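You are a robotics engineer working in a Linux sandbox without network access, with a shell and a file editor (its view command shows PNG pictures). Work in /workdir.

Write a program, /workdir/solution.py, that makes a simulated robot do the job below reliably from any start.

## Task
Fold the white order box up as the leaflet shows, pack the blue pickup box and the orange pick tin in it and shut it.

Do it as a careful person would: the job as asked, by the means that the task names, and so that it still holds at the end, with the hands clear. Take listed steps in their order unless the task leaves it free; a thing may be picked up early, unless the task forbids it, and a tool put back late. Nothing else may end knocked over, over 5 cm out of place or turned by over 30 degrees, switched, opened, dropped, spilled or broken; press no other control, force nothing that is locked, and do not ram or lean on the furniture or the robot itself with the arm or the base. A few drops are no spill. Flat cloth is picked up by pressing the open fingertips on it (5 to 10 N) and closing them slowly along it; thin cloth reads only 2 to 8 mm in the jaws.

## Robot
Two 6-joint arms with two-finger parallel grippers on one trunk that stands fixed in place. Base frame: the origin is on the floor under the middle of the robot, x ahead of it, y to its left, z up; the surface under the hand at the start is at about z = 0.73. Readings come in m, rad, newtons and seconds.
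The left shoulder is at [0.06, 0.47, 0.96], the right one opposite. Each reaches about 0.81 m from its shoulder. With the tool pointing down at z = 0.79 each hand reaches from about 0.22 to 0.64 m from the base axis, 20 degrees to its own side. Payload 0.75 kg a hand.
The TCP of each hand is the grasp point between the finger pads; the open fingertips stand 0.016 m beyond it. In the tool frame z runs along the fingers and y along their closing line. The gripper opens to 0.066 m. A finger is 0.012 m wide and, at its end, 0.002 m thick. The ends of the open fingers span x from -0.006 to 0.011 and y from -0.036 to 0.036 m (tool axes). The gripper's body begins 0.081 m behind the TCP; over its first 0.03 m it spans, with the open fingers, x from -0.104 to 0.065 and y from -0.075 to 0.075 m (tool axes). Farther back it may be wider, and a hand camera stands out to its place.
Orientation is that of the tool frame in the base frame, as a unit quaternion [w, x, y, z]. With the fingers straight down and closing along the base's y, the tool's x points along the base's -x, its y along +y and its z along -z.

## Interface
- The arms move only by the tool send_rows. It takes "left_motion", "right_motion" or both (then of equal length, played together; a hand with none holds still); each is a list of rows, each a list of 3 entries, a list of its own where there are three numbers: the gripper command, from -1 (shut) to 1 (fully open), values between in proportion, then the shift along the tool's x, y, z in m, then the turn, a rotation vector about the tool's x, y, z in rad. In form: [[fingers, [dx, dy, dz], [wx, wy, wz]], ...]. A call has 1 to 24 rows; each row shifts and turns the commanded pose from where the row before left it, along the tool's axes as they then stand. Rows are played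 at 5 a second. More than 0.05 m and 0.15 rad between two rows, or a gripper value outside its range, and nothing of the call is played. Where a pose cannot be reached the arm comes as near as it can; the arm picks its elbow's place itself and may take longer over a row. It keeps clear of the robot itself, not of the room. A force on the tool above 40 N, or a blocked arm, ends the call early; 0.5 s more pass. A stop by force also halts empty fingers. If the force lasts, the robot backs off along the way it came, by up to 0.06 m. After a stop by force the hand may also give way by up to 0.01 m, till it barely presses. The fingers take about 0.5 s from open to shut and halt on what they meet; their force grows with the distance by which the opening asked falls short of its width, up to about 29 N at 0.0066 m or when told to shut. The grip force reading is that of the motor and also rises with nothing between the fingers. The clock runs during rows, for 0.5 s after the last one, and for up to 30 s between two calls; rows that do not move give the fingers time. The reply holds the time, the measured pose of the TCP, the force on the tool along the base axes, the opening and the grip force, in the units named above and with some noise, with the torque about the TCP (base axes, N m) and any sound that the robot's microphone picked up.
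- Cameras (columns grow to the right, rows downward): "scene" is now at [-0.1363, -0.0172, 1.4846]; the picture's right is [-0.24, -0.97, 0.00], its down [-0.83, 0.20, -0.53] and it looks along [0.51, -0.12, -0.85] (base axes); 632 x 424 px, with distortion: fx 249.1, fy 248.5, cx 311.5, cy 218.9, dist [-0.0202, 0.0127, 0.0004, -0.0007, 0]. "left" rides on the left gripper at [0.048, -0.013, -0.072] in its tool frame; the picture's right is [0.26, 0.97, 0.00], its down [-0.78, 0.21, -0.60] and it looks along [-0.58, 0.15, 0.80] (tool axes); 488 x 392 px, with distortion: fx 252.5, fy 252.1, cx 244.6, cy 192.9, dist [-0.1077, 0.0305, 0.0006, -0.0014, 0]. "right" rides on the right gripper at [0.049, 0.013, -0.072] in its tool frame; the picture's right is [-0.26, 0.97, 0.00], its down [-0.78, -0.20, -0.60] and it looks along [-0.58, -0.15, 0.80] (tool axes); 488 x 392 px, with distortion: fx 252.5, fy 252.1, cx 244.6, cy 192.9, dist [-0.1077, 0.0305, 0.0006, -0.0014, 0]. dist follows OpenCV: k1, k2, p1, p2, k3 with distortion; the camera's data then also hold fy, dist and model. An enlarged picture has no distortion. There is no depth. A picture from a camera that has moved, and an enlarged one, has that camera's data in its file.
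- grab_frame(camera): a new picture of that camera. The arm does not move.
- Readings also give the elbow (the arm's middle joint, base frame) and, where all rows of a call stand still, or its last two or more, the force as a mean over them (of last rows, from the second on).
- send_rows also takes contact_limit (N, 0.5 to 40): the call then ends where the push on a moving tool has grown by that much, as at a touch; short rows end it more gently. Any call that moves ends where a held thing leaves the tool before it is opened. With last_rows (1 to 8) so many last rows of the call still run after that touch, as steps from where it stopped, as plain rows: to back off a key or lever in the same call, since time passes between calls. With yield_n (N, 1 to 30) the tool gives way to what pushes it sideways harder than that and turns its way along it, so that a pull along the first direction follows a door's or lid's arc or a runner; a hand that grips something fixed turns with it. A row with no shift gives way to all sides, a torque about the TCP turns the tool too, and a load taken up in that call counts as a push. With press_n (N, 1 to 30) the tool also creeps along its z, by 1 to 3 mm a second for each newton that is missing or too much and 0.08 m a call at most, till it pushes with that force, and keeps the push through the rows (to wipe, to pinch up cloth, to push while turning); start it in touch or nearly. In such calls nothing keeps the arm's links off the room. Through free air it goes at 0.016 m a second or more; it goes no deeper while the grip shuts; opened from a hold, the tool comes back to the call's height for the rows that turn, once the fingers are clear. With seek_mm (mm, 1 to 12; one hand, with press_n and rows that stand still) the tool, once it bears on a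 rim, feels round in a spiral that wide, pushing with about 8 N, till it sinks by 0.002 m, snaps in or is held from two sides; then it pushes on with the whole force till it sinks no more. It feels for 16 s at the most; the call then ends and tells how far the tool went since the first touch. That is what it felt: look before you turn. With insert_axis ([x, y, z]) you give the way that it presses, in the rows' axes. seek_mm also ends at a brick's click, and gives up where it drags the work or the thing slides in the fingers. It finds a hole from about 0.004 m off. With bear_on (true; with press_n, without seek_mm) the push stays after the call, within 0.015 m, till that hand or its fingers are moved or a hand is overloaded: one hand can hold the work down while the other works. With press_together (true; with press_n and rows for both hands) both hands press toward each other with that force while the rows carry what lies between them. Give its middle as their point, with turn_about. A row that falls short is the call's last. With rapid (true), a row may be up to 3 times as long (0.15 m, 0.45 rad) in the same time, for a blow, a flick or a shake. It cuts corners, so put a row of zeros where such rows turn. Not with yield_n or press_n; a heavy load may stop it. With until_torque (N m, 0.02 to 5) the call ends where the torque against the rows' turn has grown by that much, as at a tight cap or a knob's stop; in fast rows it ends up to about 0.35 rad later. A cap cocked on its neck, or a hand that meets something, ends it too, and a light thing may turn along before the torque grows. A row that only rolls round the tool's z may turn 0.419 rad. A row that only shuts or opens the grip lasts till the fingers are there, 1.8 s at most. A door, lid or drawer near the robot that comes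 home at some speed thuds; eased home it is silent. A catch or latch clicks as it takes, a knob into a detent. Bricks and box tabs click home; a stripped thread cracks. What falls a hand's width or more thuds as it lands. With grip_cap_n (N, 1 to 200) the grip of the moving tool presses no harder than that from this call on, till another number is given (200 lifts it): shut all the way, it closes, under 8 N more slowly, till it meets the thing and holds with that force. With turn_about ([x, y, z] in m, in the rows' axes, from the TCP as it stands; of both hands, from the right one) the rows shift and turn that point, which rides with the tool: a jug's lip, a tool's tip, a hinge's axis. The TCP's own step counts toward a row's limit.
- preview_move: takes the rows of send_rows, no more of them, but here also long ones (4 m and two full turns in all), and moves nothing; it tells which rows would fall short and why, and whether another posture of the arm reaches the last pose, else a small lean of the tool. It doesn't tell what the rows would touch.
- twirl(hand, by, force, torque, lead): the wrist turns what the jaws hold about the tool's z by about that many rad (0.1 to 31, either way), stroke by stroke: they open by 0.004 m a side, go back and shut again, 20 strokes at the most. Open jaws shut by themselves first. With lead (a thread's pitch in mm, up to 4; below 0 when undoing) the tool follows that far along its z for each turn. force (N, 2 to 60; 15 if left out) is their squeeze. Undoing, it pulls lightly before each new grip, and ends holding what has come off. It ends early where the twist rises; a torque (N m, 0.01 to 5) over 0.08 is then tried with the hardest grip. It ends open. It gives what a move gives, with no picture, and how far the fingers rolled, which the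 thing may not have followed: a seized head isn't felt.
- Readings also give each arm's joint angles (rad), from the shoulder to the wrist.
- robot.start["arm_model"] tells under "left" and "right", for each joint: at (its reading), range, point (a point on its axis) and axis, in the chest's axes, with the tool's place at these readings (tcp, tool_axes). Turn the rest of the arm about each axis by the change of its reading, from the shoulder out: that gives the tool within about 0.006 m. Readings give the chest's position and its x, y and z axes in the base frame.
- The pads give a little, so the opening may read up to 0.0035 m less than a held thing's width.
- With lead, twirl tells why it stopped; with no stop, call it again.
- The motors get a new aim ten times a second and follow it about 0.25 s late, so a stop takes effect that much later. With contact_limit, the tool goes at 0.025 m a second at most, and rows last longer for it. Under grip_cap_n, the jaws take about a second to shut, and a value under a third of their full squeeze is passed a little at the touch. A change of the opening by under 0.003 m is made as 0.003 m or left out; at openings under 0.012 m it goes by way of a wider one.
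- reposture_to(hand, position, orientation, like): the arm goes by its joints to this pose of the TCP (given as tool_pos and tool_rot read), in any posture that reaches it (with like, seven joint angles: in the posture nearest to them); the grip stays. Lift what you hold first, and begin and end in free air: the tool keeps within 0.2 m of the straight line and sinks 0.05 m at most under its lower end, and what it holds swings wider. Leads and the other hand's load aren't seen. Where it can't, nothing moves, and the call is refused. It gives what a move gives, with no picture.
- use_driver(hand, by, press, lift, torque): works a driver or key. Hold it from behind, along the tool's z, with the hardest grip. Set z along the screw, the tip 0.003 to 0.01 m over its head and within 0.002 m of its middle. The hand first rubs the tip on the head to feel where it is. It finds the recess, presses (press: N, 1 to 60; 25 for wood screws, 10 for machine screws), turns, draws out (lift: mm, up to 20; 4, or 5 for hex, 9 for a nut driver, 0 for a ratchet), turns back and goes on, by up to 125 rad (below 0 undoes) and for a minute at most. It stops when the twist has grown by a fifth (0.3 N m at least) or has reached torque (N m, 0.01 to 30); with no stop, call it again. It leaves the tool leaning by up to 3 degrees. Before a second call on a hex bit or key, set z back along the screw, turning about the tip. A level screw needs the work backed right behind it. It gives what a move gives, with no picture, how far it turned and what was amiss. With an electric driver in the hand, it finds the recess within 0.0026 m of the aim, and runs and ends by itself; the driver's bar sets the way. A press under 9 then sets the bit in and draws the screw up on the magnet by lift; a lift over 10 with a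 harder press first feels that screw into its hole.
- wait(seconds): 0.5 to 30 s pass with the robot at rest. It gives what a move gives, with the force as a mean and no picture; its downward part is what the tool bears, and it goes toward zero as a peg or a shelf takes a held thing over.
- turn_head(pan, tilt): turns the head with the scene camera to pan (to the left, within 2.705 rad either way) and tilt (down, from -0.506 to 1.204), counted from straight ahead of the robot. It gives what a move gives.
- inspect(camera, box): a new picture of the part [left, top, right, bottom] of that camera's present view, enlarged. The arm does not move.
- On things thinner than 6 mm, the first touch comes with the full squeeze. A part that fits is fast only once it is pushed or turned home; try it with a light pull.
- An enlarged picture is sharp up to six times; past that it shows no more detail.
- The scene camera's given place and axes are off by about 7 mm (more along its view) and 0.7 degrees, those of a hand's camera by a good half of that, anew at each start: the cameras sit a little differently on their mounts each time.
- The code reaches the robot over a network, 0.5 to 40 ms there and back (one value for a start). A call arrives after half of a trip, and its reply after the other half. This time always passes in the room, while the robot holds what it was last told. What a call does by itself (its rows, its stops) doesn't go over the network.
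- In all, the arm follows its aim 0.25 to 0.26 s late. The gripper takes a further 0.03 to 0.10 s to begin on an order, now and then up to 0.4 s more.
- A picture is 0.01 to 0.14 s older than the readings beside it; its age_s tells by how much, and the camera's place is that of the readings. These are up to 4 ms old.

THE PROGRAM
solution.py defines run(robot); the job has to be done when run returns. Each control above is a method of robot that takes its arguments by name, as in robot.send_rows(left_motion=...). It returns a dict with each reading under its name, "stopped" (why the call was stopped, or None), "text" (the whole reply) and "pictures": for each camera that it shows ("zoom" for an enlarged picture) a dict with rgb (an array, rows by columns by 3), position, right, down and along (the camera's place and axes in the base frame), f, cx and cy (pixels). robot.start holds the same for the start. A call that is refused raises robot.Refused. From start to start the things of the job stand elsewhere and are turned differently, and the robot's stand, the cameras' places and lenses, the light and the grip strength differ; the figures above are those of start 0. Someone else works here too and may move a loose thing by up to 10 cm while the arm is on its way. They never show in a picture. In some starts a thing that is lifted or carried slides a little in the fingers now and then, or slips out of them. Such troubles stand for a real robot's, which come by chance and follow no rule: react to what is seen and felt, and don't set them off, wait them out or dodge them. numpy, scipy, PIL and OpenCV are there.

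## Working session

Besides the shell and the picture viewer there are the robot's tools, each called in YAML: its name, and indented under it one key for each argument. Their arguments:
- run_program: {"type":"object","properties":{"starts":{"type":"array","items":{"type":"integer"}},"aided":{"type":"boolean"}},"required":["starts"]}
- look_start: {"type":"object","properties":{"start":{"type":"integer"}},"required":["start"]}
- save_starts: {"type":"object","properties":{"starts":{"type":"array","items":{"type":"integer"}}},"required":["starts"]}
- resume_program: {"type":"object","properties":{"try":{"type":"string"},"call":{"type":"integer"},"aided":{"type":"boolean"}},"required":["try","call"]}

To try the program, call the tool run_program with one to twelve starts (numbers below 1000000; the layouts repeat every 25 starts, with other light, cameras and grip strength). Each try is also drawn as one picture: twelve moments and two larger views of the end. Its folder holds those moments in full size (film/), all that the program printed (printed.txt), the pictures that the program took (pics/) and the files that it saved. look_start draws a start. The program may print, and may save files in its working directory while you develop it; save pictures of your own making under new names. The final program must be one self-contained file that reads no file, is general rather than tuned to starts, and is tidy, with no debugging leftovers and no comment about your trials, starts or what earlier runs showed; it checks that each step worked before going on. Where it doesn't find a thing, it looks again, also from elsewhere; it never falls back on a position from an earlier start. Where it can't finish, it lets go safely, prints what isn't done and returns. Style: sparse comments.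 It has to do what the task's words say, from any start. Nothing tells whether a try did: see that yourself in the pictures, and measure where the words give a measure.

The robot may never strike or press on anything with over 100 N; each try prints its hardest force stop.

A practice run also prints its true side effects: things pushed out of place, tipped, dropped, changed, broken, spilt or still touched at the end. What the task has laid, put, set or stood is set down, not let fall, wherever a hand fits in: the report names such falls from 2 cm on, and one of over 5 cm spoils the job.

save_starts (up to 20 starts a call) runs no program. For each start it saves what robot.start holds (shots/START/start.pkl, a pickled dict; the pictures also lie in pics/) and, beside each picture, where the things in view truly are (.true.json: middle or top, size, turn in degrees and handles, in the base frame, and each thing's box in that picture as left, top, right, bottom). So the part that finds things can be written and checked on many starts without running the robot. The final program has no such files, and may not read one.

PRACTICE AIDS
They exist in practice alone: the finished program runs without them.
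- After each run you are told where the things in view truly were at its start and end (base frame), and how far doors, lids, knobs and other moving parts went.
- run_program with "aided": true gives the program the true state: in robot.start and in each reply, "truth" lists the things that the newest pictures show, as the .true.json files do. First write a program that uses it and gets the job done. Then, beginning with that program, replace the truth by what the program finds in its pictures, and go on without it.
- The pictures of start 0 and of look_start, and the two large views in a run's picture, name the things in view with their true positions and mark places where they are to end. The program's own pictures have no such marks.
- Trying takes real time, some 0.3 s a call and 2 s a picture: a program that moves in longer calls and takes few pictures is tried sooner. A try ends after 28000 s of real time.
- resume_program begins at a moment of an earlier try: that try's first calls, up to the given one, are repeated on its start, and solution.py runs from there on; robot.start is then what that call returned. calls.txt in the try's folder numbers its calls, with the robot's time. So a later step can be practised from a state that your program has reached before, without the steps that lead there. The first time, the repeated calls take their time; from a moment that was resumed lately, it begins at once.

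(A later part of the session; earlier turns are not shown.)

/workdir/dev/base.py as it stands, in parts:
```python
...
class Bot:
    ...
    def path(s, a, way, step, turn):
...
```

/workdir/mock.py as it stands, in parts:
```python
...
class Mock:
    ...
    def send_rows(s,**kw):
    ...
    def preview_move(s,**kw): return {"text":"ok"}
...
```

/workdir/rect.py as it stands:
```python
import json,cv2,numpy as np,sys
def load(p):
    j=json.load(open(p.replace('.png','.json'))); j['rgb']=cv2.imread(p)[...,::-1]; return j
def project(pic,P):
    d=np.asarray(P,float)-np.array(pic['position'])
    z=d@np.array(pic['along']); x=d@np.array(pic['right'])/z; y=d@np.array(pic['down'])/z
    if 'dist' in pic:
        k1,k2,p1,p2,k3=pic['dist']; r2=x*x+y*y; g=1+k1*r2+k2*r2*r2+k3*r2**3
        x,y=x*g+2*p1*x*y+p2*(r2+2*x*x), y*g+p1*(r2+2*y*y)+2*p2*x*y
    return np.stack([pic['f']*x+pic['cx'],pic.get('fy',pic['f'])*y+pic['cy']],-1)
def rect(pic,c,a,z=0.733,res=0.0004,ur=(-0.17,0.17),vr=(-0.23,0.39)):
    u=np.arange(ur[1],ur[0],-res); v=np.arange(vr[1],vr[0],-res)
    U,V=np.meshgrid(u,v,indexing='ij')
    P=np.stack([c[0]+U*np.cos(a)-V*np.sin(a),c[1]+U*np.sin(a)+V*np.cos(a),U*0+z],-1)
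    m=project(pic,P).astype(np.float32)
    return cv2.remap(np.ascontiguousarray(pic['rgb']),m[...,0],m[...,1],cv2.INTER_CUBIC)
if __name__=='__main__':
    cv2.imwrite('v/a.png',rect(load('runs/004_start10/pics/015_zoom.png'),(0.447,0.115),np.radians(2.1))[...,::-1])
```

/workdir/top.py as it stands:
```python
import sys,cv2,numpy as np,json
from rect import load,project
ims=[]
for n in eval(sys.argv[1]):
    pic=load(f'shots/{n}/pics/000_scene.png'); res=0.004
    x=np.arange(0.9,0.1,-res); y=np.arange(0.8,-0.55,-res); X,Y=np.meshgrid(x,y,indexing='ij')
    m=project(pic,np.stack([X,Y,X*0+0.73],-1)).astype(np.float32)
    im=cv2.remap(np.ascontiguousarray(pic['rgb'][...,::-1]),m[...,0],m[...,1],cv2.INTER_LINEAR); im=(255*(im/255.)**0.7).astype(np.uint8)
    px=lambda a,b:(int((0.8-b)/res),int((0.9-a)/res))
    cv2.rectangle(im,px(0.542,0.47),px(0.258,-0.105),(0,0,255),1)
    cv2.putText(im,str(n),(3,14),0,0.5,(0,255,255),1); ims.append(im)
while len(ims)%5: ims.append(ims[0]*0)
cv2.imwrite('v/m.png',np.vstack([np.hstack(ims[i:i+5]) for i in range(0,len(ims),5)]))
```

View /workdir/v/m.png

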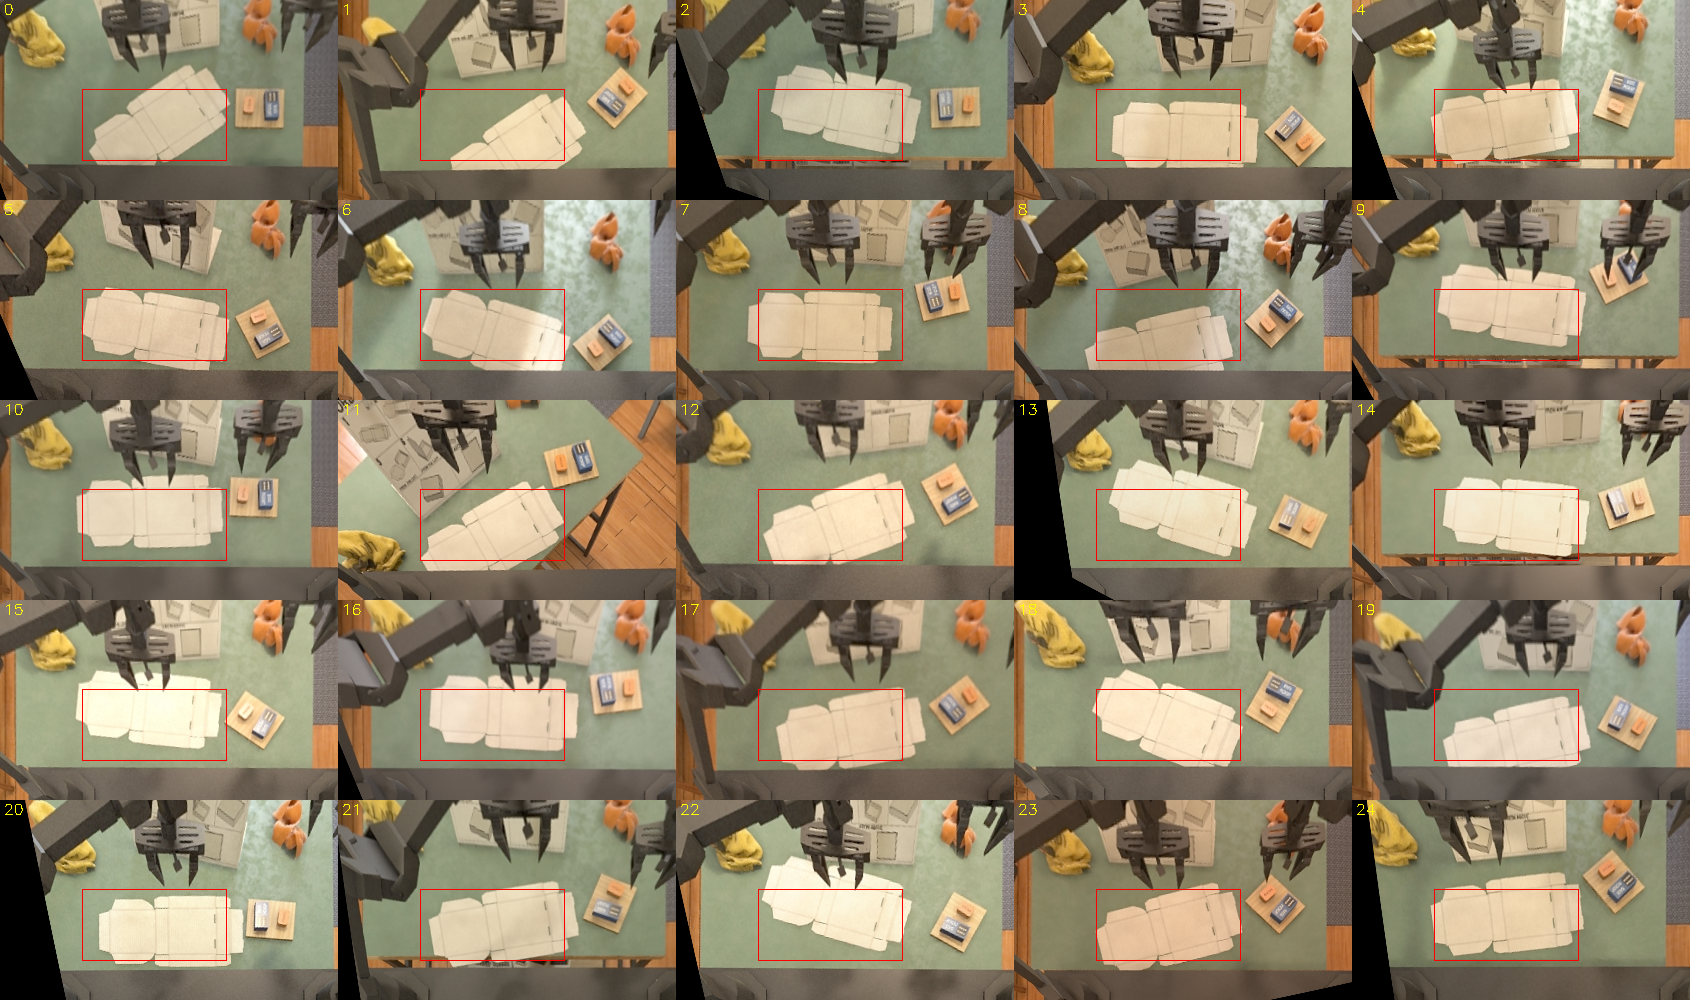

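```bash
cd /workdir
cat > dev/lib.py <<'E'
import numpy as np
import cv2
from scipy.spatial.transform import Rotation as Rot

X, Y, Z = np.eye(3)
DEG = np.pi / 180
TABLE = 0.73
TIP = 0.016
JAWS = 0.066
KP = np.array([43, 265, 227, 10.4, 37, 10.4])
BAND = np.array([0.0055, 0.013, 0.011, 0.004, 0.005, 0.005])
LOW = np.array([-3.05, -1.81, 0.04, -3.05, -1.83, -3.05])
HIGH = np.array([3.05, 1.22, 3.10, 3.05, 2.19, 3.05])
UPPER, FORE, HAND, CRANK = 0.3059, 0.3, 0.216, 0.1974
FLANGE = np.array([[0, 0, 1.0], [0, 1, 0], [-1, 0, 0]])
HULL = np.array([[x, y, z] for xs, y0, zs in (((-22, 22), 75, (-97, -124)), ((48, 65), 22, (-86, -108)),
                                              ((-50, -104), 30, (-121, -156)), ((-35, 35), 35, (-216, -250)))
                 for x in xs for y in (-y0, y0) for z in zs]) / 1000


class Failed(Exception):
    pass


def unit(v):
    return np.asarray(v, float) / np.linalg.norm(v)


def rotv(v):
    return cv2.Rodrigues(np.asarray(v, float))[0]


def logr(R):
    return Rot.from_matrix(R).as_rotvec()


def frame(z, y):
    z = unit(z)
    y = unit(y - np.dot(y, z) * z)
    return np.column_stack([np.cross(y, z), y, z])


class Pose:
    """Point between the fingertips, tool axes, jaw opening, and the push wanted at a point of the tool."""

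    def __init__(self, p, R, w=JAWS, F=(0, 0, 0), at=(0, 0, 0)):
        self.p, self.R, self.w = np.array(p, float), R, w
        self.F, self.at = np.array(F, float), np.array(at, float)

    def but(self, **changes):
        return Pose(**{**vars(self), **changes})

    def up(self, height):
        return self.but(p=self.p + height * Z, F=(0, 0, 0))

    def back(self, way):
        return self.but(p=self.p - way * self.R[:, 2], F=(0, 0, 0))

    def toward(self, other, t):
        mix = lambda a, b: a + (b - a) * t
        return Pose(mix(self.p, other.p), self.R @ rotv(logr(self.R.T @ other.R) * t), mix(self.w, other.w),
                    mix(self.F, other.F), mix(self.at, other.at))


class Arm:
    def __init__(self, name, start):
        self.name = name
        self.side = 1 if name == 'left' else -1
        self.shoulder = np.array([0.06, 0.47 * self.side, 0.96])
        self.trim = np.array([0, -0.005, 0.002, 0.006, 0, 0.0])
        self.read(start)
        self.settle(self.opening)

    def read(self, reply):
        get = lambda key: np.array(reply[f'{self.name}_{key}'])
        self.R = Rot.from_quat(np.roll(get('tool_rot'), -1)).as_matrix()
        self.tip = get('tool_pos') + TIP * self.R[:, 2]
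        self.force, self.torque = get('wrist_force'), get('torque')
        self.opening, self.squeeze = float(get('opening')), float(get('grasp_force'))
        self.q = self.ik(self.tip, self.R)[0]

    def settle(self, w):
        """The commanded pose is the measured one."""
        self.cmd = self.aim = Pose(self.tip, self.R, w)
        self.qa, self.slack, self.load = self.q, np.zeros(6), np.zeros(6)

    def fk(self, q):
        R, p, axes, points = np.eye(3), self.shoulder, [], []
        links = (0 * X, UPPER * (X * np.sin(CRANK) + Z * np.cos(CRANK)), 0 * X, FORE * X, 0 * X, HAND * X)
        for axis, angle, link in zip((Z, Y, Y, X, Y, X), q - [0, 0, np.pi / 2, 0, 0, 0], links):
            axes.append(R @ axis)
            points.append(p)
            R = R @ rotv(axis * angle)
            p = p + R @ link
        return p, R @ FLANGE, np.vstack([np.cross(axes, p - np.array(points)).T, np.array(axes).T])

    def ik(self, p, R):
        d = p - HAND * R[:, 2] - self.shoulder
        reach = np.linalg.norm(d)
        far = np.clip(reach, 0.05, UPPER + FORE - 1e-4)
        yaw, rise = np.arctan2(d[1], d[0]), np.arcsin(d[2] / reach)
        corner = lambda a, b: np.arccos((a * a + far * far - b * b) / (2 * a * far))
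        shoulder, slope = np.pi / 2 - rise - corner(UPPER, FORE) - CRANK, corner(FORE, UPPER) - rise
        M = (rotv(Z * yaw) @ rotv(Y * slope)).T @ R @ FLANGE.T
        return np.array([yaw, shoulder, slope + np.pi / 2 - shoulder, np.arctan2(M[1, 0], -M[2, 0]),
                         np.arccos(np.clip(M[0, 0], -1, 1)), np.arctan2(M[0, 1], M[0, 2])]), reach

    def room(self, poses):
        """How comfortably the arm gets through these poses: under 0 it doesn't, 1 is ample."""
        worst, before = 1.0, None
        for pose in poses:
            q, reach = self.ik(pose.p, pose.R)
            hull = pose.p + HULL @ pose.R.T
            plate = np.maximum(hull[:, 0] - 0.2, hull[:, 2] - 0.84).min()
            worst = min(worst, (0.592 - reach) / 0.05, (reach - 0.17) / 0.05, (np.minimum(q - LOW, HIGH - q).min() - 0.05) / 0.3,
                        (q[4] - 0.25) / 0.4, plate / 0.02, -1 if before is not None and np.abs(q - before).max() > 2.5 else 1)
            before = q
        return worst

    def row(self, pose):
        """One row to the pose, with what the soft joints need on top for their friction and for the push."""
        q = self.ik(pose.p, pose.R)[0]
        load = self.fk(q)[2].T @ np.r_[pose.F, np.cross(pose.R @ pose.at, pose.F)] / KP
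        self.slack = np.clip(self.slack + (q - self.qa + load - self.load) / 0.002, -1, 1)
        self.qa, self.load, self.aim = q, load, pose
        was, self.cmd = self.cmd, Pose(*self.fk(q + BAND * self.slack + self.trim + load)[:2])
        shift = was.R.T @ (self.cmd.back(TIP).p - was.back(TIP).p)
        return [float(np.clip(2 * pose.w / JAWS - 1, -1, 1)), shift.tolist(), logr(was.R.T @ self.cmd.R).tolist()]

    def learn(self, before):
        moved = ((self.q - before) * self.slack > 0.002) & (np.abs(self.slack) > 0.99)
        self.trim = self.trim + moved * np.clip(self.qa - self.q, -0.012, 0.012)
        self.qa = self.q

    def route(self, goal, height):
        """Over to the goal by the joints, with the fingertips at least this high."""
        ends = [e.up(max(0, height - e.p[2])) for e in (self.aim, goal)]
        qs = [self.ik(e.p, e.R)[0] for e in ends]
        count = int(max(np.abs(qs[1] - qs[0]).max() / 0.12, np.linalg.norm(ends[1].p - ends[0].p) / 0.036)) + 1
        way = []
        for t in np.linspace(0, 1, count + 1):
            pose = Pose(*self.fk(qs[0] + (qs[1] - qs[0]) * t)[:2], ends[0].toward(ends[1], t).w)
            way.append(pose.up(max(0, height - pose.p[2])))
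        return way + [goal]


class Motion:
    def __init__(self, robot):
        self.robot = robot
        self.left, self.right = self.arms = [Arm(name, robot.start) for name in ('left', 'right')]

    def take(self, reply):
        for arm in self.arms:
            arm.read(reply)
        self.reply = reply
        return reply

    def move(self, ways, step=0.038, turn=0.125, free=False, **options):
        rows = {}
        for arm, way in ways.items():
            rows[arm], a = [], arm.aim
            for b in way:
                count = int(np.ceil(max(np.linalg.norm(b.p - a.p) / step, np.linalg.norm(logr(a.R.T @ b.R)) / turn,
                                        np.linalg.norm(b.F - a.F) / 4, 1) - 1e-6))
                rows[arm] += [a.toward(b, (i + 1) / count) for i in range(count)]
                a = b
        length = max(map(len, rows.values()))
        before = {arm: arm.q for arm in ways}
        for first in range(0, length, 24):
            call = {arm.name + '_motion': [arm.row(poses[min(i, len(poses) - 1)]) for i in range(first, min(first + 24, length))]
                    for arm, poses in rows.items()}
            text = self.robot.preview_move(**call)['text']
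            if 'would fall short' in text:
                raise Failed(text)
            reply = self.take(self.robot.send_rows(**call, **options))
            if reply['stopped']:
                print('STOP', reply['stopped'])
                for arm in ways:
                    arm.settle(arm.aim.w)
                return False
        if free:
            for arm in ways:
                arm.learn(before[arm])
        return True

    def go(self, arm, *way, **options):
        return self.move({arm: way}, **options)

    def travel(self, arm, goal, height=TABLE + 0.085):
        return self.go(arm, *arm.route(goal, height), goal, free=True)
E
cat > dev/aid.py <<'E'
np.set_printoptions(precision=3, suppress=True, linewidth=200)
def sync(m, arm, up=0.0):
    p = arm.tip - TIP * arm.R[:, 2] + Z * up; R = arm.R
    m.take(m.robot.reposture_to(hand=arm.name, position=p.tolist(), orientation=np.roll(Rot.from_matrix(R).as_quat(), 1).tolist()))
    arm.settle(arm.opening); arm.cmd = Pose(p + TIP * R[:, 2], R)
class Truth:
    def __init__(s, m):
        s.m = m; s.T = {}; take = m.take; s.add(m.robot.start)
        def t(r): s.add(r); return take(r)
        m.take = t
    def add(s, r):
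        for t in r.get('truth', []): s.T[t['name'].replace('white order box ', '')] = t
    def look(s, cam='scene'):
        r = s.m.robot.grab_frame(camera=cam); s.add(r); return s.pose()
    def pose(s):
        c = np.array(s.T['inside']['top']); c[2] = TABLE
        l = np.array(s.T['back wall']['pivot']) - np.array(s.T['front wall']['pivot'])
        return c, rotv(Z * np.arctan2(-l[0], l[1]))
    def __getitem__(s, k): return s.T[k]['now'] if k in s.T else None
    def say(s, a, tag, *parts):
        c, B = s.pose()
        print(tag, *[s[p] for p in parts], f"w{a.opening*1000:.1f}/{a.squeeze}", 'M', (B.T @ a.torque).round(1), 'F', (B.T @ a.force).round(0).astype(int), 'e', (1000 * B.T @ (a.tip - a.aim.p)).round(0).astype(int), s.T['inside']['top'], round(np.degrees(logr(B)[2])))
E
python3 - <<'E'
import sys,pickle; sys.path.insert(0,'dev')
from lib import *
np.set_printoptions(precision=4, suppress=True)
for n in (0,10,20):
  s=pickle.load(open(f'shots/{n}/start.pkl','rb'))
  for h in('left','right'):
    a=Arm(h,s); print(a.q-np.array(s[h+'_joint angles'])[[0,1,3,4,5,6]]*[-a.side,1,1,1,1,-a.side], a.fk(a.q)[0]-a.tip, logr(a.fk(a.q)[1].T@a.R), np.array(s['arm_model'][h]['axis'])[[0,4,6]].round(1).tolist())
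E
```

```text
[-0.0004 -0.0018  0.0014  0.0003  0.0007  0.0005] [-0. -0. -0.] [-0.  0. -0.] [[0.0, 0.0, -1.0], [-0.7, 0.7, 0.2], [0.0, -0.0, 1.0]]
[-0.0013 -0.0024  0.0028  0.0005 -0.0004  0.0006] [0. 0. 0.] [ 0.  0. -0.] [[0.0, 0.0, 1.0], [0.9, 0.5, -0.2], [-0.0, -0.0, -1.0]]
[-0.0003 -0.0006  0.0007 -0.      0.0003 -0.0013] [ 0.  0. -0.] [ 0. -0.  0.] [[0.0, 0.0, -1.0], [-0.6, 0.8, 0.1], [0.0, -0.0, 1.0]]
[ 0.0002 -0.0016  0.0021 -0.0003 -0.0013 -0.0007] [0. 0. 0.] [0. 0. 0.] [[0.0, 0.0, 1.0], [0.7, 0.7, -0.2], [-0.0, -0.0, -1.0]]
[-0.0005 -0.0017  0.0022 -0.0021 -0.0005  0.0005] [-0.  0.  0.] [-0.  0.  0.] [[0.0, 0.0, -1.0], [-0.6, 0.8, -0.0], [0.0, -0.0, 1.0]]
[-0.0003 -0.0012 -0.0005  0.0003  0.0008  0.0008] [ 0. -0.  0.] [ 0.  0. -0.] [[0.0, 0.0, 1.0], [0.9, 0.3, -0.1], [-0.0, -0.0, -1.0]]
```

```bash
cd /workdir && sed -i 's/0.3059, 0.3, 0.216, 0.1974/0.3058, 0.3, 0.216, 0.196/' dev/lib.py && cat > dev/fold.py <<'E'
MM = 0.001
# name: middle of the crease, way out from it, width, how far along the crease a hand may work (mm, box frame)
FLAPS = {'left side': ((-91.5, 0), (-1, 0), 50.3, 60), 'right side': ((91.5, 0), (1, 0), 50.3, 60),
         'left lid wing': ((-87.3, 250), (-1, 0), 41.2, 30), 'right lid wing': ((87.3, 250), (1, 0), 41.2, 30),
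         'lid flap': ((0, 328), (0, 1), 42, 30), 'inner wall': ((0, -155.2), (0, -1), 46.8, 20)}


class Box:
    def __init__(self, c, yaw, angles=None):
        self.c, self.yaw, self.B = np.array([c[0], c[1], TABLE]), yaw, rotv(Z * yaw)
        self.angles = dict(angles or {})

    def at(self, u, v, z=0.0):
        return self.c + self.B @ np.array([u, v, z]) * MM


class Crease:
    """A crease that lies on the table, and one way of setting a hand to it."""

    def __init__(self, box, name, along=0, flip=1, lean=0):
        (u, v), out, self.width, span = FLAPS[name]
        self.n = box.B @ np.array([*out, 0.0])
        self.a = np.cross(Z, self.n)
        self.o = box.at(u, v) + self.a * along * span * MM
        self.flip, self.cost = flip, abs(lean) / 30 + 0.15 * abs(along)
        self.R = frame(rotv(self.n * lean * DEG) @ -Z, flip * self.n)
        self.corner = 5 * abs(np.sin(lean * DEG))

    def turn(self, angle):
        return rotv(-self.a * angle * DEG)

    def pinch(self, inside, tilt, w, press=0.0, z=3.0):
        """The inner fingertip this far inside the crease; a tilt lifts the outer one."""
        Q = self.turn(tilt)
        tip = self.o + (Z * (z + self.corner) - self.n * inside) * MM
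        return Pose(tip + Q @ self.n * w / 2, Q @ self.R, w, -press * Z, -self.flip * Y * w / 2)

    def face(self, angle, r, tilt=None, w=0.003, press=0.0):
        """The outer fingertip on the flap's outer face, this far from the crease."""
        Q = self.turn(angle - 90 if tilt is None else tilt)
        tip = self.o + (1.5 * Z + self.turn(angle) @ (r * self.n - 1.5 * Z)) * MM
        return Pose(tip - Q @ self.n * w / 2, Q @ self.R, w, -press * Z, self.flip * Y * w / 2)


class Folder(Motion):
    def choose(self, arm, options, poses):
        def merit(option):
            way = poses(option)
            room = arm.room(way)
            swing = np.abs(arm.ik(way[0].p, way[0].R)[0] - arm.qa).max()
            return (room if room > 0 else room - 10) - option.cost - 0.05 * swing
        best = max(options, key=merit)
        if arm.room(poses(best)) < 0:
            raise Failed('out of reach %.2f' % arm.room(poses(best)))
        return best

    def crease(self, arm, box, name, poses):
        return self.choose(arm, [Crease(box, name, along, flip, lean) for along in (-1, -0.5, 0, 0.5, 1)
                                 for flip in (-1, 1) for lean in (-20, -10, 0, 10, 20)], poses)

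    def finger(self, arm, p, reach=0.565):
        """Shut fingers set on a point, leaning toward their shoulder as far as the reach asks."""
        out = unit((p - arm.shoulder) * [1, 1, 0])
        for lean in np.arange(0, 60, 2) * DEG:
            z = out * np.sin(lean) - Z * np.cos(lean)
            if np.linalg.norm(p - HAND * z - arm.shoulder) < reach:
                break
        return Pose(p + Z * 0.005 * np.sin(lean), frame(z, np.cross(Z, out)), 0.0)

    def shift(self, box, goal, spots):
        """Slide the blank to the goal under two fingers."""
        stages = [Box(box.c + (goal.c - box.c) * t, box.yaw + (goal.yaw - box.yaw) * t) for t in np.linspace(0, 1, 4)]
        ways = {}
        for arm, choice in zip(self.arms, spots):
            tracks = [[self.finger(arm, b.at(u, v, 3)) for b in stages] for u, v in choice]
            ways[arm] = max(tracks, key=lambda way: min(arm.room(way), 0.3))
        self.move({arm: arm.route(way[0].up(0.015), TABLE + 0.1) for arm, way in ways.items()}, free=True)
        self.move({arm: [way[0]] + [p.but(F=-9 * Z) for p in way + way[-1:] * 2] + [way[-1], way[-1].up(0.015)]
                   for arm, way in ways.items()}, step=0.012)
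        self.move({arm: [way[-1].up(0.08)] for arm, way in ways.items()})

    def lift(self, arm, box, name):
        """One finger pins the panel beside the crease while the other takes the flap's edge up."""
        angle, width = box.angles[name], FLAPS[name][2]
        inside = min(JAWS / MM - 5 - width * np.cos(angle * DEG) - 2 * np.sin(angle * DEG), 30)
        c = self.crease(arm, box, name, lambda c: [c.pinch(inside, t, w) for t, w in ((-5, JAWS), (20, 0.05), (45, JAWS), (45, 0.02))])
        tilt = -4.5 if angle < 8 else -1
        self.travel(arm, c.pinch(inside, tilt, JAWS, z=16))
        self.go(arm, c.pinch(inside, tilt, JAWS), step=0.005)
        for _ in range(6):
            pose = c.pinch(inside, tilt, JAWS, 18)
            self.go(arm, *[pose.but(at=0 * Y) if angle < 8 else pose] * 2)
            share = arm.torque @ c.a / (18 * JAWS / 2)
            print(' tilt', tilt, 'share', round(share, 2))
            if angle >= 8 or -0.4 < share < 0.5:
                break
            tilt -= 1.5 * np.sign(share)
        self.go(arm, *[arm.aim.but(w=0.03)] * 5, grip_cap_n=13)
        self.T.say(arm, 'close', name)
        inside = (c.o - arm.tip) @ c.n / MM + arm.opening / 2 / MM
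        for goal in (15, 30, 45):
            w = max(arm.opening, 0.012)
            self.go(arm, *[c.pinch(inside, t, w, 18).but(w=w - 0.012) for t in np.linspace(tilt, goal, 5)[1:]])
            self.T.say(arm, goal, name)
            tilt = goal
        self.go(arm, *[c.pinch(inside, tilt, w, 12) for w in np.linspace(arm.opening, JAWS, 5)[1:]],
                c.pinch(inside, tilt, JAWS), c.pinch(inside, tilt, JAWS, z=15), c.pinch(inside, 20, JAWS, z=70))

    def flatten(self, arm, box, name, top):
        """Take the standing flap by its faces, turn it in and press it down to the top angle."""
        angle, r = box.angles[name], FLAPS[name][2] - 17
        begin = max(angle, 78)
        def down(c):
            return [c.face(min(a, top), r, t, w * MM, n) for a, t, w, n in
                    ((143, 45, 10, 5), (150, 30, 17, 7), (160, 15, 24, 8), (180, 3, 32, 8))]
        c = self.crease(arm, box, name, lambda c: [c.face(a, r) for a in (begin, 110, 140)] + down(c))
        over = c.face(angle, r, begin - 90).but(w=0.05)
        self.go(arm, *arm.route(over.back(0.04), TABLE + 0.085), over, over, free=True)
        self.go(arm, *[over.but(w=0)] * 4, grip_cap_n=200)
        self.T.say(arm, 'grip', name)
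        self.go(arm, *[c.face(a, r, press=2).but(w=0) for a in np.linspace(begin, 140, 10)])
        self.T.say(arm, 'turned', name)
        way = down(c)
        self.go(arm, *way, way[-1], way[-1], turn=0.08)
        self.T.say(arm, 'down', name)
        self.go(arm, *[c.face(a, r, 3, 0.036, 4 * (a > 120)) for a in np.linspace(top, 75, 7)], c.face(75, r, 3, 0.036).up(0.05))
E
cat > dev/f1.py <<'E'
class Job(Folder):
    def __init__(s, robot):
        super().__init__(robot); s.T = Truth(s)
    def look(s, cam='scene'):
        c, B = s.T.look(cam)
        return Box(c, logr(B)[2], {k: v['now'] for k, v in s.T.T.items() if 'now' in v})
    def park(s, arm):
        s.travel(arm, s.finger(arm, np.array([0.33, -0.33 if arm is s.right else 0.47, 0.93])), 0.86)
    def fold(s, name, top):
        for k in range(5):
            box = s.look(); print(name, box.angles[name], box.c, round(box.yaw / DEG))
            if box.angles[name] > 45: break
            s.lift(s.left, box, name)
        s.flatten(s.left, box, name, top)
        box = s.look(); print(name, box.angles[name], box.c, round(box.yaw / DEG))
def run(robot):
    j = Job(robot); box = j.look()
    j.shift(box, Box((0.415, 0.11), 0), ([(0, 230), (30, 170), (40, 120)], [(0, -170), (-40, -170), (0, -125)]))
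    j.park(j.right)
    j.fold('right side', 160); j.fold('left side', 160)
E
cat > mock.py <<'E'
import sys,pickle,json,runpy,copy,numpy as np
sys.path.insert(0,'dev'); import lib
class Mock:
    class Refused(Exception): pass
    def __init__(s,n):
        s.start=pickle.load(open(f'shots/{n}/start.pkl','rb')); T={}
        for c in ['scene','left','right']:
            for x in json.load(open(f'shots/{n}/pics/000_{c}.true.json'))['things']: T[x['name']]=x
        s.start['truth']=list(T.values()); s.r=copy.deepcopy(s.start); s.A={h:lib.Arm(h,s.start) for h in('left','right')}; s.n=0
        for a in s.A.values(): a.c=(a.tip-0.016*a.R[:,2],a.R)
    def send_rows(s,**kw):
        s.n+=1
        for h,a in s.A.items():
            p,R=a.c
            for g,d,w in kw.get(h+'_motion',[]):
                if np.linalg.norm(d)>0.05 or np.linalg.norm(w)>0.15: print('TOOFAR',h,s.n,np.round(d,3),np.round(w,3))
                p=p+R@d; R=R@lib.rotv(w); s.r[h+'_opening']=(g+1)*0.033
                if a.room([lib.Pose(p+0.016*R[:,2],R)])<-0.3: print('UNREACH',h,s.n,p.round(3))
            a.c=(p,R); s.r[h+'_tool_pos']=list(p); s.r[h+'_tool_rot']=list(np.roll(lib.Rot.from_matrix(R).as_quat(),1))
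        return copy.copy(s.r)
    def preview_move(s,**kw): return {"text":"ok"}
    def __getattr__(s,k):
        def f(**kw):
            r=copy.copy(s.r); r['pictures']=dict(r['pictures'],zoom=r['pictures']['scene']); return r
        return f
runpy.run_path('solution.py')['run'](Mock(int(sys.argv[1])))
E
cat > mk.sh <<'E'
cat dev/lib.py dev/fold.py dev/aid.py "$@" > solution.py
E
sh mk.sh dev/f1.py; python3 mock.py 10 2>&1 | grep -E "UNR|TOO|Err|Fail|line" | sort | uniq | head -20
```

```text
UNREACH left 45 [0.572 0.176 0.751]
UNREACH left 45 [0.574 0.18  0.771]
UNREACH left 45 [0.578 0.191 0.813]
UNREACH left 45 [0.579 0.191 0.79 ]
UNREACH left 46 [0.571 0.182 0.746]
```

run_program:
  starts: [10]
  aided: true

```text
start 10: the program ran to its end; ended at 263 s after 261 calls; force stops 0; side effects: none; picture: runs/023_start10/film.png
truly, at the start (base frame, m): white order box middle [0.447, 0.113, 0.731], turned 2.0 degrees; blue pickup box middle [0.499, -0.257, 0.749], turned -179.0 degrees; white order box inside top [0.447, 0.115, 0.733], turned 2.0 degrees; orange pick tin middle [0.501, -0.17, 0.747], turned 173.0 degrees; white order box left side middle [0.33, 0.109, 0.731], turned to 0.0 degrees (shut 90.0, open 0.0); white order box inner wall middle [0.453, -0.065, 0.731], turned to 0.0 degrees (shut 90.0, open 0.0); order board middle [0.5, -0.215, 0.734], turned 178.0 degrees; white order box wall top middle [0.452, -0.037, 0.731], turned to -0.0 degrees (shut 90.0, open 0.0); white order box left front ear middle [0.335, -0.013, 0.731], turned to -0.0 degrees (shut 90.0, open 0.0); white order box left back ear middle [0.326, 0.23, 0.731], turned to 0.0 degrees (shut 90.0, open 0.0); white order box front wall middle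 [0.451, -0.009, 0.731], turned to -0.0 degrees (shut 90.0, open 0.0); white order box back wall middle [0.443, 0.235, 0.731], turned to -0.0 degrees (shut 90.0, open 0.0); white order box right front ear middle [0.568, -0.005, 0.731], turned to -0.0 degrees (shut 90.0, open 0.0); white order box left lid wing middle [0.332, 0.351, 0.731], turned to 0.0 degrees (shut 90.0, open 0.0); white order box right side middle [0.564, 0.117, 0.731], turned to 0.0 degrees (shut 90.0, open 0.0); white order box lid middle [0.438, 0.351, 0.731], turned to 0.0 degrees (shut 90.0, open 0.0)
truly, at the end (base frame, m): white order box middle [0.461, 0.105, 0.732], turned 11.0 degrees; blue pickup box middle [0.499, -0.257, 0.749], turned -179.0 degrees; white order box inside top [0.461, 0.107, 0.733], turned 11.0 degrees; orange pick tin middle [0.501, -0.17, 0.747], turned 173.0 degrees; white order box left back ear middle [0.343, 0.206, 0.756], turned to -0.9 degrees (shut 90.0, open 0.0); white order box left side middle [0.367, 0.087, 0.756], turned to 79.0 degrees (shut 90.0, open 0.0); white order box back wall middle [0.438, 0.225, 0.732], turned to -0.0 degrees (shut 90.0, open 0.0); white order box left lid wing middle [0.311, 0.323, 0.732], turned to 0.1 degrees (shut 90.0, open 0.0); white order box left front ear middle [0.389, -0.033, 0.756], turned to -0.9 degrees (shut 90.0, open 0.0); white order box right back ear middle [0.535, 0.243, 0.756], turned to -1.1 degrees (shut 90.0, open 0.0); white order box right side middle [0.557, 0.124, 0.756], turned to 75.7 degrees (shut 90.0, open 0.0); white order box lid middle [0.416, 0.339, 0.731], turned to 0.0 degrees (shut 90.0, open 0.0); white order box front wall middle [0.484, -0.014, 0.732], turned to 0.0 degrees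 (shut 90.0, open 0.0); white order box wall top middle [0.49, -0.042, 0.732], turned to -0.0 degrees (shut 90.0, open 0.0); white order box inner wall middle [0.495, -0.069, 0.732], turned to 0.0 degrees (shut 90.0, open 0.0); white order box right front ear middle [0.581, 0.004, 0.756], turned to -1.0 degrees (shut 90.0, open 0.0)
truly, parts that move: white order box left side turns from 90 (shut) to 0 (open) degrees: 0 at the start, -0.1 to 140.7 on the way, 79 at the end; white order box inner wall turns from 90 (shut) to 0 (open) degrees: 0 at the start, 0 to 0 on the way, 0 at the end; white order box wall top turns from 90 (shut) to 0 (open) degrees: -0 at the start, -0 to -0 on the way, -0 at the end; white order box left front ear turns from 90 (shut) to 0 (open) degrees: -0 at the start, -8.8 to 0.4 on the way, -0.9 at the end; white order box left back ear turns from 90 (shut) to 0 (open) degrees: 0 at the start, -9 to 0.6 on the way, -0.9 at the end; white order box front wall turns from 90 (shut) to 0 (open) degrees: -0 at the start, -0.1 to 0.2 on the way, 0 at the end; white order box back wall turns from 90 (shut) to 0 (open) degrees: -0 at the start, -0 to 0.2 on the way, -0 at the end; white order box right front ear turns from 90 (shut) to 0 (open) degrees: -0 at the start, -3.2 to -0 on the way, -1 at the end
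 0.2] F [-6  7 13] e [ 4  4 -3] [0.395, 0.11, 0.733] 7
30 0.0 w11.4/0.0 M [-0.  -0.1  0. ] F [-11   8  20] e [ 3  5 -6] [0.395, 0.11, 0.733] 7
45 0.0 w0.0/0.0 M [-0.1  0.   0.1] F [-15   8  25] e [ 2  6 -9] [0.395, 0.11, 0.733] 7
left side 0.1 [0.409 0.111 0.73 ] 9
 tilt -4.5 share 0.72
 tilt -6.0 share -1.26
 tilt -4.5 share 1.03
 tilt -6.0 share -1.26
 tilt -4.5 share 1.3
 tilt -6.0 share -1.22
close 0.0 w44.1/13.0 M [ 0.3 -0.4  0.1] F [-3 -2 18] e [-12   1   1] [0.404, 0.109, 0.733] 9
15 -0.0 w31.3/0.1 M [-0.  -0.2  0. ] F [-4  6 13] e [ 4  4 -4] [0.403, 0.109, 0.733] 8
30 -0.0 w18.1/0.0 M [ 0.  -0.1  0.1] F [-10   7  16] e [ 2  6 -6] [0.402, 0.109, 0.733] 8
45 -0.0 w7.6/0.0 M [ 0.2  0.2 -0.1] F [-10   3  22] e [-1  6 -8] [0.401, 0.109, 0.733] 8
left side -0.0 [0.414 0.107 0.73 ] 9
 tilt -4.5 share 0.9
 tilt -6.0 share -1.33
 tilt -4.5 share 0.93
 tilt -6.0 share -1.34
 tilt -4.5 share 0.46
close 0.1 w59.5/10.2 M [ 0.1 -0.5  0.1] F [-2  5 16] e [1 0 1] [0.414, 0.107, 0.733] 9
15 0.0 w46.8/0.1 M [ 0.1 -0.3 -0. ] F [-4  6 11] e [ 5  4 -3] [0.413, 0.107, 0.733] 9
30 0.0 w33.3/0.0 M [ 0.1 -0.2  0.1] F [-11   7  16] e [ 3  5 -7] [0.412, 0.107, 0.733] 9
45 0.0 w21.1/0.1 M [ 0.1 -0.1  0.1] F [-15   7  23] e [ 1  6 -8] [0.412, 0.106, 0.733] 9
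left side 0.2 [0.427 0.106 0.73 ] 10
 tilt -4.5 share -0.88
 tilt -3.0 share 0.75
 tilt -4.5 share -0.98
 tilt -3.0 share 0.93
 tilt -4.5 share -0.01
close 0.4 w51.4/11.4 M [ 0.3 -0.4  0. ] F [ 1 -3 14] e [-6  0  1] [0.424, 0.105, 0.733] 10
15 18.4 w47.4/10.4 M [ 0.1 -0.5  0.3] F [-7  8 12] e [-1  2 -2] [0.424, 0.105, 0.733] 10
30 4.1 w34.8/0.0 M [ 0.  -0.2  0.1] F [-9  5 12] e [ 3  4 -6] [0.425, 0.103, 0.733] 9
45 4.1 w23.8/0.1 M [ 0.2 -0.1  0.1] F [-14   6  20] e [ 1  6 -8] [0.424, 0.104, 0.733] 9
left side 4.0 [0.438 0.106 0.73 ] 10
 tilt -4.5 share -0.05
close 4.0 w60.3/11.5 M [ 0.2 -0.4 -0. ] F [ 0  1 26] e [0 3 1] [0.436, 0.105, 0.733] 11
15 27.7 w57.1/10.2 M [ 0.3 -0.6  0.3] F [-7 10 23] e [ 1  5 -1] [0.435, 0.104, 0.733] 10
30 41.5 w52.8/10.5 M [ 0.2 -0.6  0.2] F [-15  10  25] e [-2  5 -4] [0.436, 0.104, 0.733] 10
45 54.7 w49.8/11.8 M [ 0.1 -0.4  0.2] F [-17  10  30] e [-3  4 -5] [0.438, 0.103, 0.733] 10
grip 23.7 w21.9/32.5 M [ 0.2 -0.4 -0. ] F [ 0 -2 14] e [ 3 -7  7] [0.445, 0.105, 0.733] 13
turned 137.8 w1.9/32.5 M [ 0.1 -0.4  0.1] F [-10   9   6] e [ 5  1 -2] [0.446, 0.104, 0.733] 11
down 140.7 w32.5/2.5 M [ 0.3  0.5 -0.1] F [ 2 -4 11] e [ 1 -2  5] [0.448, 0.104, 0.733] 11
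left side 79.0 [0.461 0.107 0.73 ] 11
```

```bash
cd /workdir && head -62 runs/023_start10/printed.txt | cut -c1-110
```

```text
right side 0.0 [0.424 0.108 0.73 ] 1
 tilt -4.5 share -0.83
 tilt -3.0 share -0.66
 tilt -1.5 share 1.0
 tilt -3.0 share -1.25
 tilt -1.5 share -0.29
close 0.0 w58.9/11.7 M [-0.   0.4 -0. ] F [ 1  1 14] e [-1  1 -1] [0.425, 0.108, 0.733] 1
15 0.0 w46.4/0.1 M [ 0.2  0.3 -0.1] F [ 5 -4 14] e [-5 -1 -1] [0.426, 0.108, 0.733] 1
30 0.0 w33.8/0.0 M [0.1 0.2 0.1] F [ 9 -7 12] e [-6 -3 -2] [0.426, 0.108, 0.733] 1
45 0.0 w19.5/0.0 M [ 0.1  0.2 -0.1] F [ 2 -2 24] e [-7 -5 -4] [0.426, 0.108, 0.733] 1
right side 0.1 [0.426 0.109 0.73 ] 1
 tilt -4.5 share -1.11
 tilt -3.0 share -0.62
 tilt -1.5 share 0.69
 tilt -3.0 share -0.92
 tilt -1.5 share -0.31
close 0.3 w56.9/12.6 M [ 0.2  0.6 -0. ] F [ 9 -6 13] e [ 1  0 -1] [0.427, 0.109, 0.733] 1
15 1.3 w44.2/0.0 M [ 0.   0.2 -0.1] F [ 4 -2 11] e [-3 -1 -1] [0.426, 0.109, 0.733] 2
30 1.3 w31.0/0.1 M [0.1 0.1 0. ] F [10 -7  9] e [-4 -3 -2] [0.426, 0.109, 0.733] 2
45 1.3 w19.6/0.2 M [-0.  0. -0.] F [ 6 -4 19] e [-6 -4 -3] [0.426, 0.11, 0.733] 2
right side 1.3 [0.425 0.109 0.73 ] 2
 tilt -4.5 share -0.82
 tilt -3.0 share -0.25
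close 1.5 w42.8/11.5 M [-0.1  0.2  0.1] F [ 3 -1  8] e [3 1 0] [0.422, 0.11, 0.733] 2
15 17.0 w42.8/10.9 M [ 0.2  0.6 -0.2] F [12 -7  9] e [-1  0  2] [0.423, 0.109, 0.733] 4
30 0.0 w30.0/0.0 M [0.1 0.1 0. ] F [ 8 -5  8] e [-7 -1 -2] [0.423, 0.109, 0.733] 4
45 0.0 w16.3/0.1 M [ 0.1  0.  -0. ] F [ 5 -3 17] e [-8 -3 -4] [0.424, 0.11, 0.733] 4
right side 1.5 [0.422 0.109 0.73 ] 4
 tilt -4.5 share -1.47
 tilt -3.0 share -0.34
close 1.5 w44.5/10.2 M [-0.1  0.1 -0. ] F [ 2 -1 12] e [ 2  0 -1] [0.419, 0.11, 0.733] 4
15 17.1 w44.4/10.3 M [ 0.2  0.6 -0.1] F [11 -7 11] e [-1 -1  1] [0.421, 0.109, 0.733] 5
30 1.7 w31.3/0.0 M [0.2 0.2 0. ] F [ 7 -6 13] e [-8 -2 -2] [0.421, 0.109, 0.733] 6
45 1.8 w20.6/0.0 M [ 0.1  0.1 -0. ] F [ 1 -2 23] e [-7 -3 -2] [0.422, 0.11, 0.733] 6
right side 3.5 [0.421 0.109 0.73 ] 6
 tilt -4.5 share -1.02
 tilt -3.0 share -0.45
 tilt -1.5 share 0.73
 tilt -3.0 share -1.07
 tilt -1.5 share 0.84
 tilt -3.0 share -1.08
close 3.3 w45.0/12.2 M [ 0.2  0.2 -0. ] F [ 5 -3 14] e [7 2 0] [0.423, 0.111, 0.733] 5
15 19.3 w44.9/12.4 M [ 0.2  0.6 -0.3] F [ 9 -6 10] e [-1  0  1] [0.425, 0.109, 0.733] 7
30 33.3 w44.9/12.1 M [ 0.2  0.4 -0.1] F [ 9 -7 11] e [-3  0  2] [0.428, 0.106, 0.733] 10
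45 47.8 w44.9/12.3 M [ 0.3  0.6 -0.2] F [ 1  0 26] e [-6 -1  2] [0.432, 0.103, 0.733] 12
grip 40.4 w13.0/33.0 M [0.5 0.8 0.2] F [ 3 -2 12] e [ 2 -6 15] [0.428, 0.107, 0.733] 7
turned 137.0 w1.9/33.4 M [0.1 0.4 0.1] F [ 1 -2  5] e [-3 -5  1] [0.425, 0.116, 0.733] 9
down 137.0 w32.4/1.5 M [-0.  -0.4  0. ] F [-4  7 11] e [9 0 6] [0.421, 0.116, 0.733] 8
right side 76.5 [0.398 0.111 0.73 ] 8
left side 0.2 [0.398 0.111 0.73 ] 8
 tilt -4.5 share -1.34
 tilt -3.0 share -0.56
 tilt -1.5 share 0.46
close -0.0 w31.6/5.0 M [-0.1 -0.1  0. ] F [-1  5 13] e [7 1 0] [0.396, 0.11, 0.733] 7
15 0.0 w21.1/0.1 M [ 0.  -0.1  0.2] F [-6  7 13] e [ 4  4 -3] [0.395, 0.11, 0.733] 7
30 0.0 w11.4/0.0 M [-0.  -0.1  0. ] F [-11   8  20] e [ 3  5 -6] [0.395, 0.11, 0.733] 7
45 0.0 w0.0/0.0 M [-0.1  0.   0.1] F [-15   8  25] e [ 2  6 -9] [0.395, 0.11, 0.733] 7
left side 0.1 [0.409 0.111 0.73 ] 9
 tilt -4.5 share 0.72
 tilt -6.0 share -1.26
 tilt -4.5 share 1.03
 tilt -6.0 share -1.26
```

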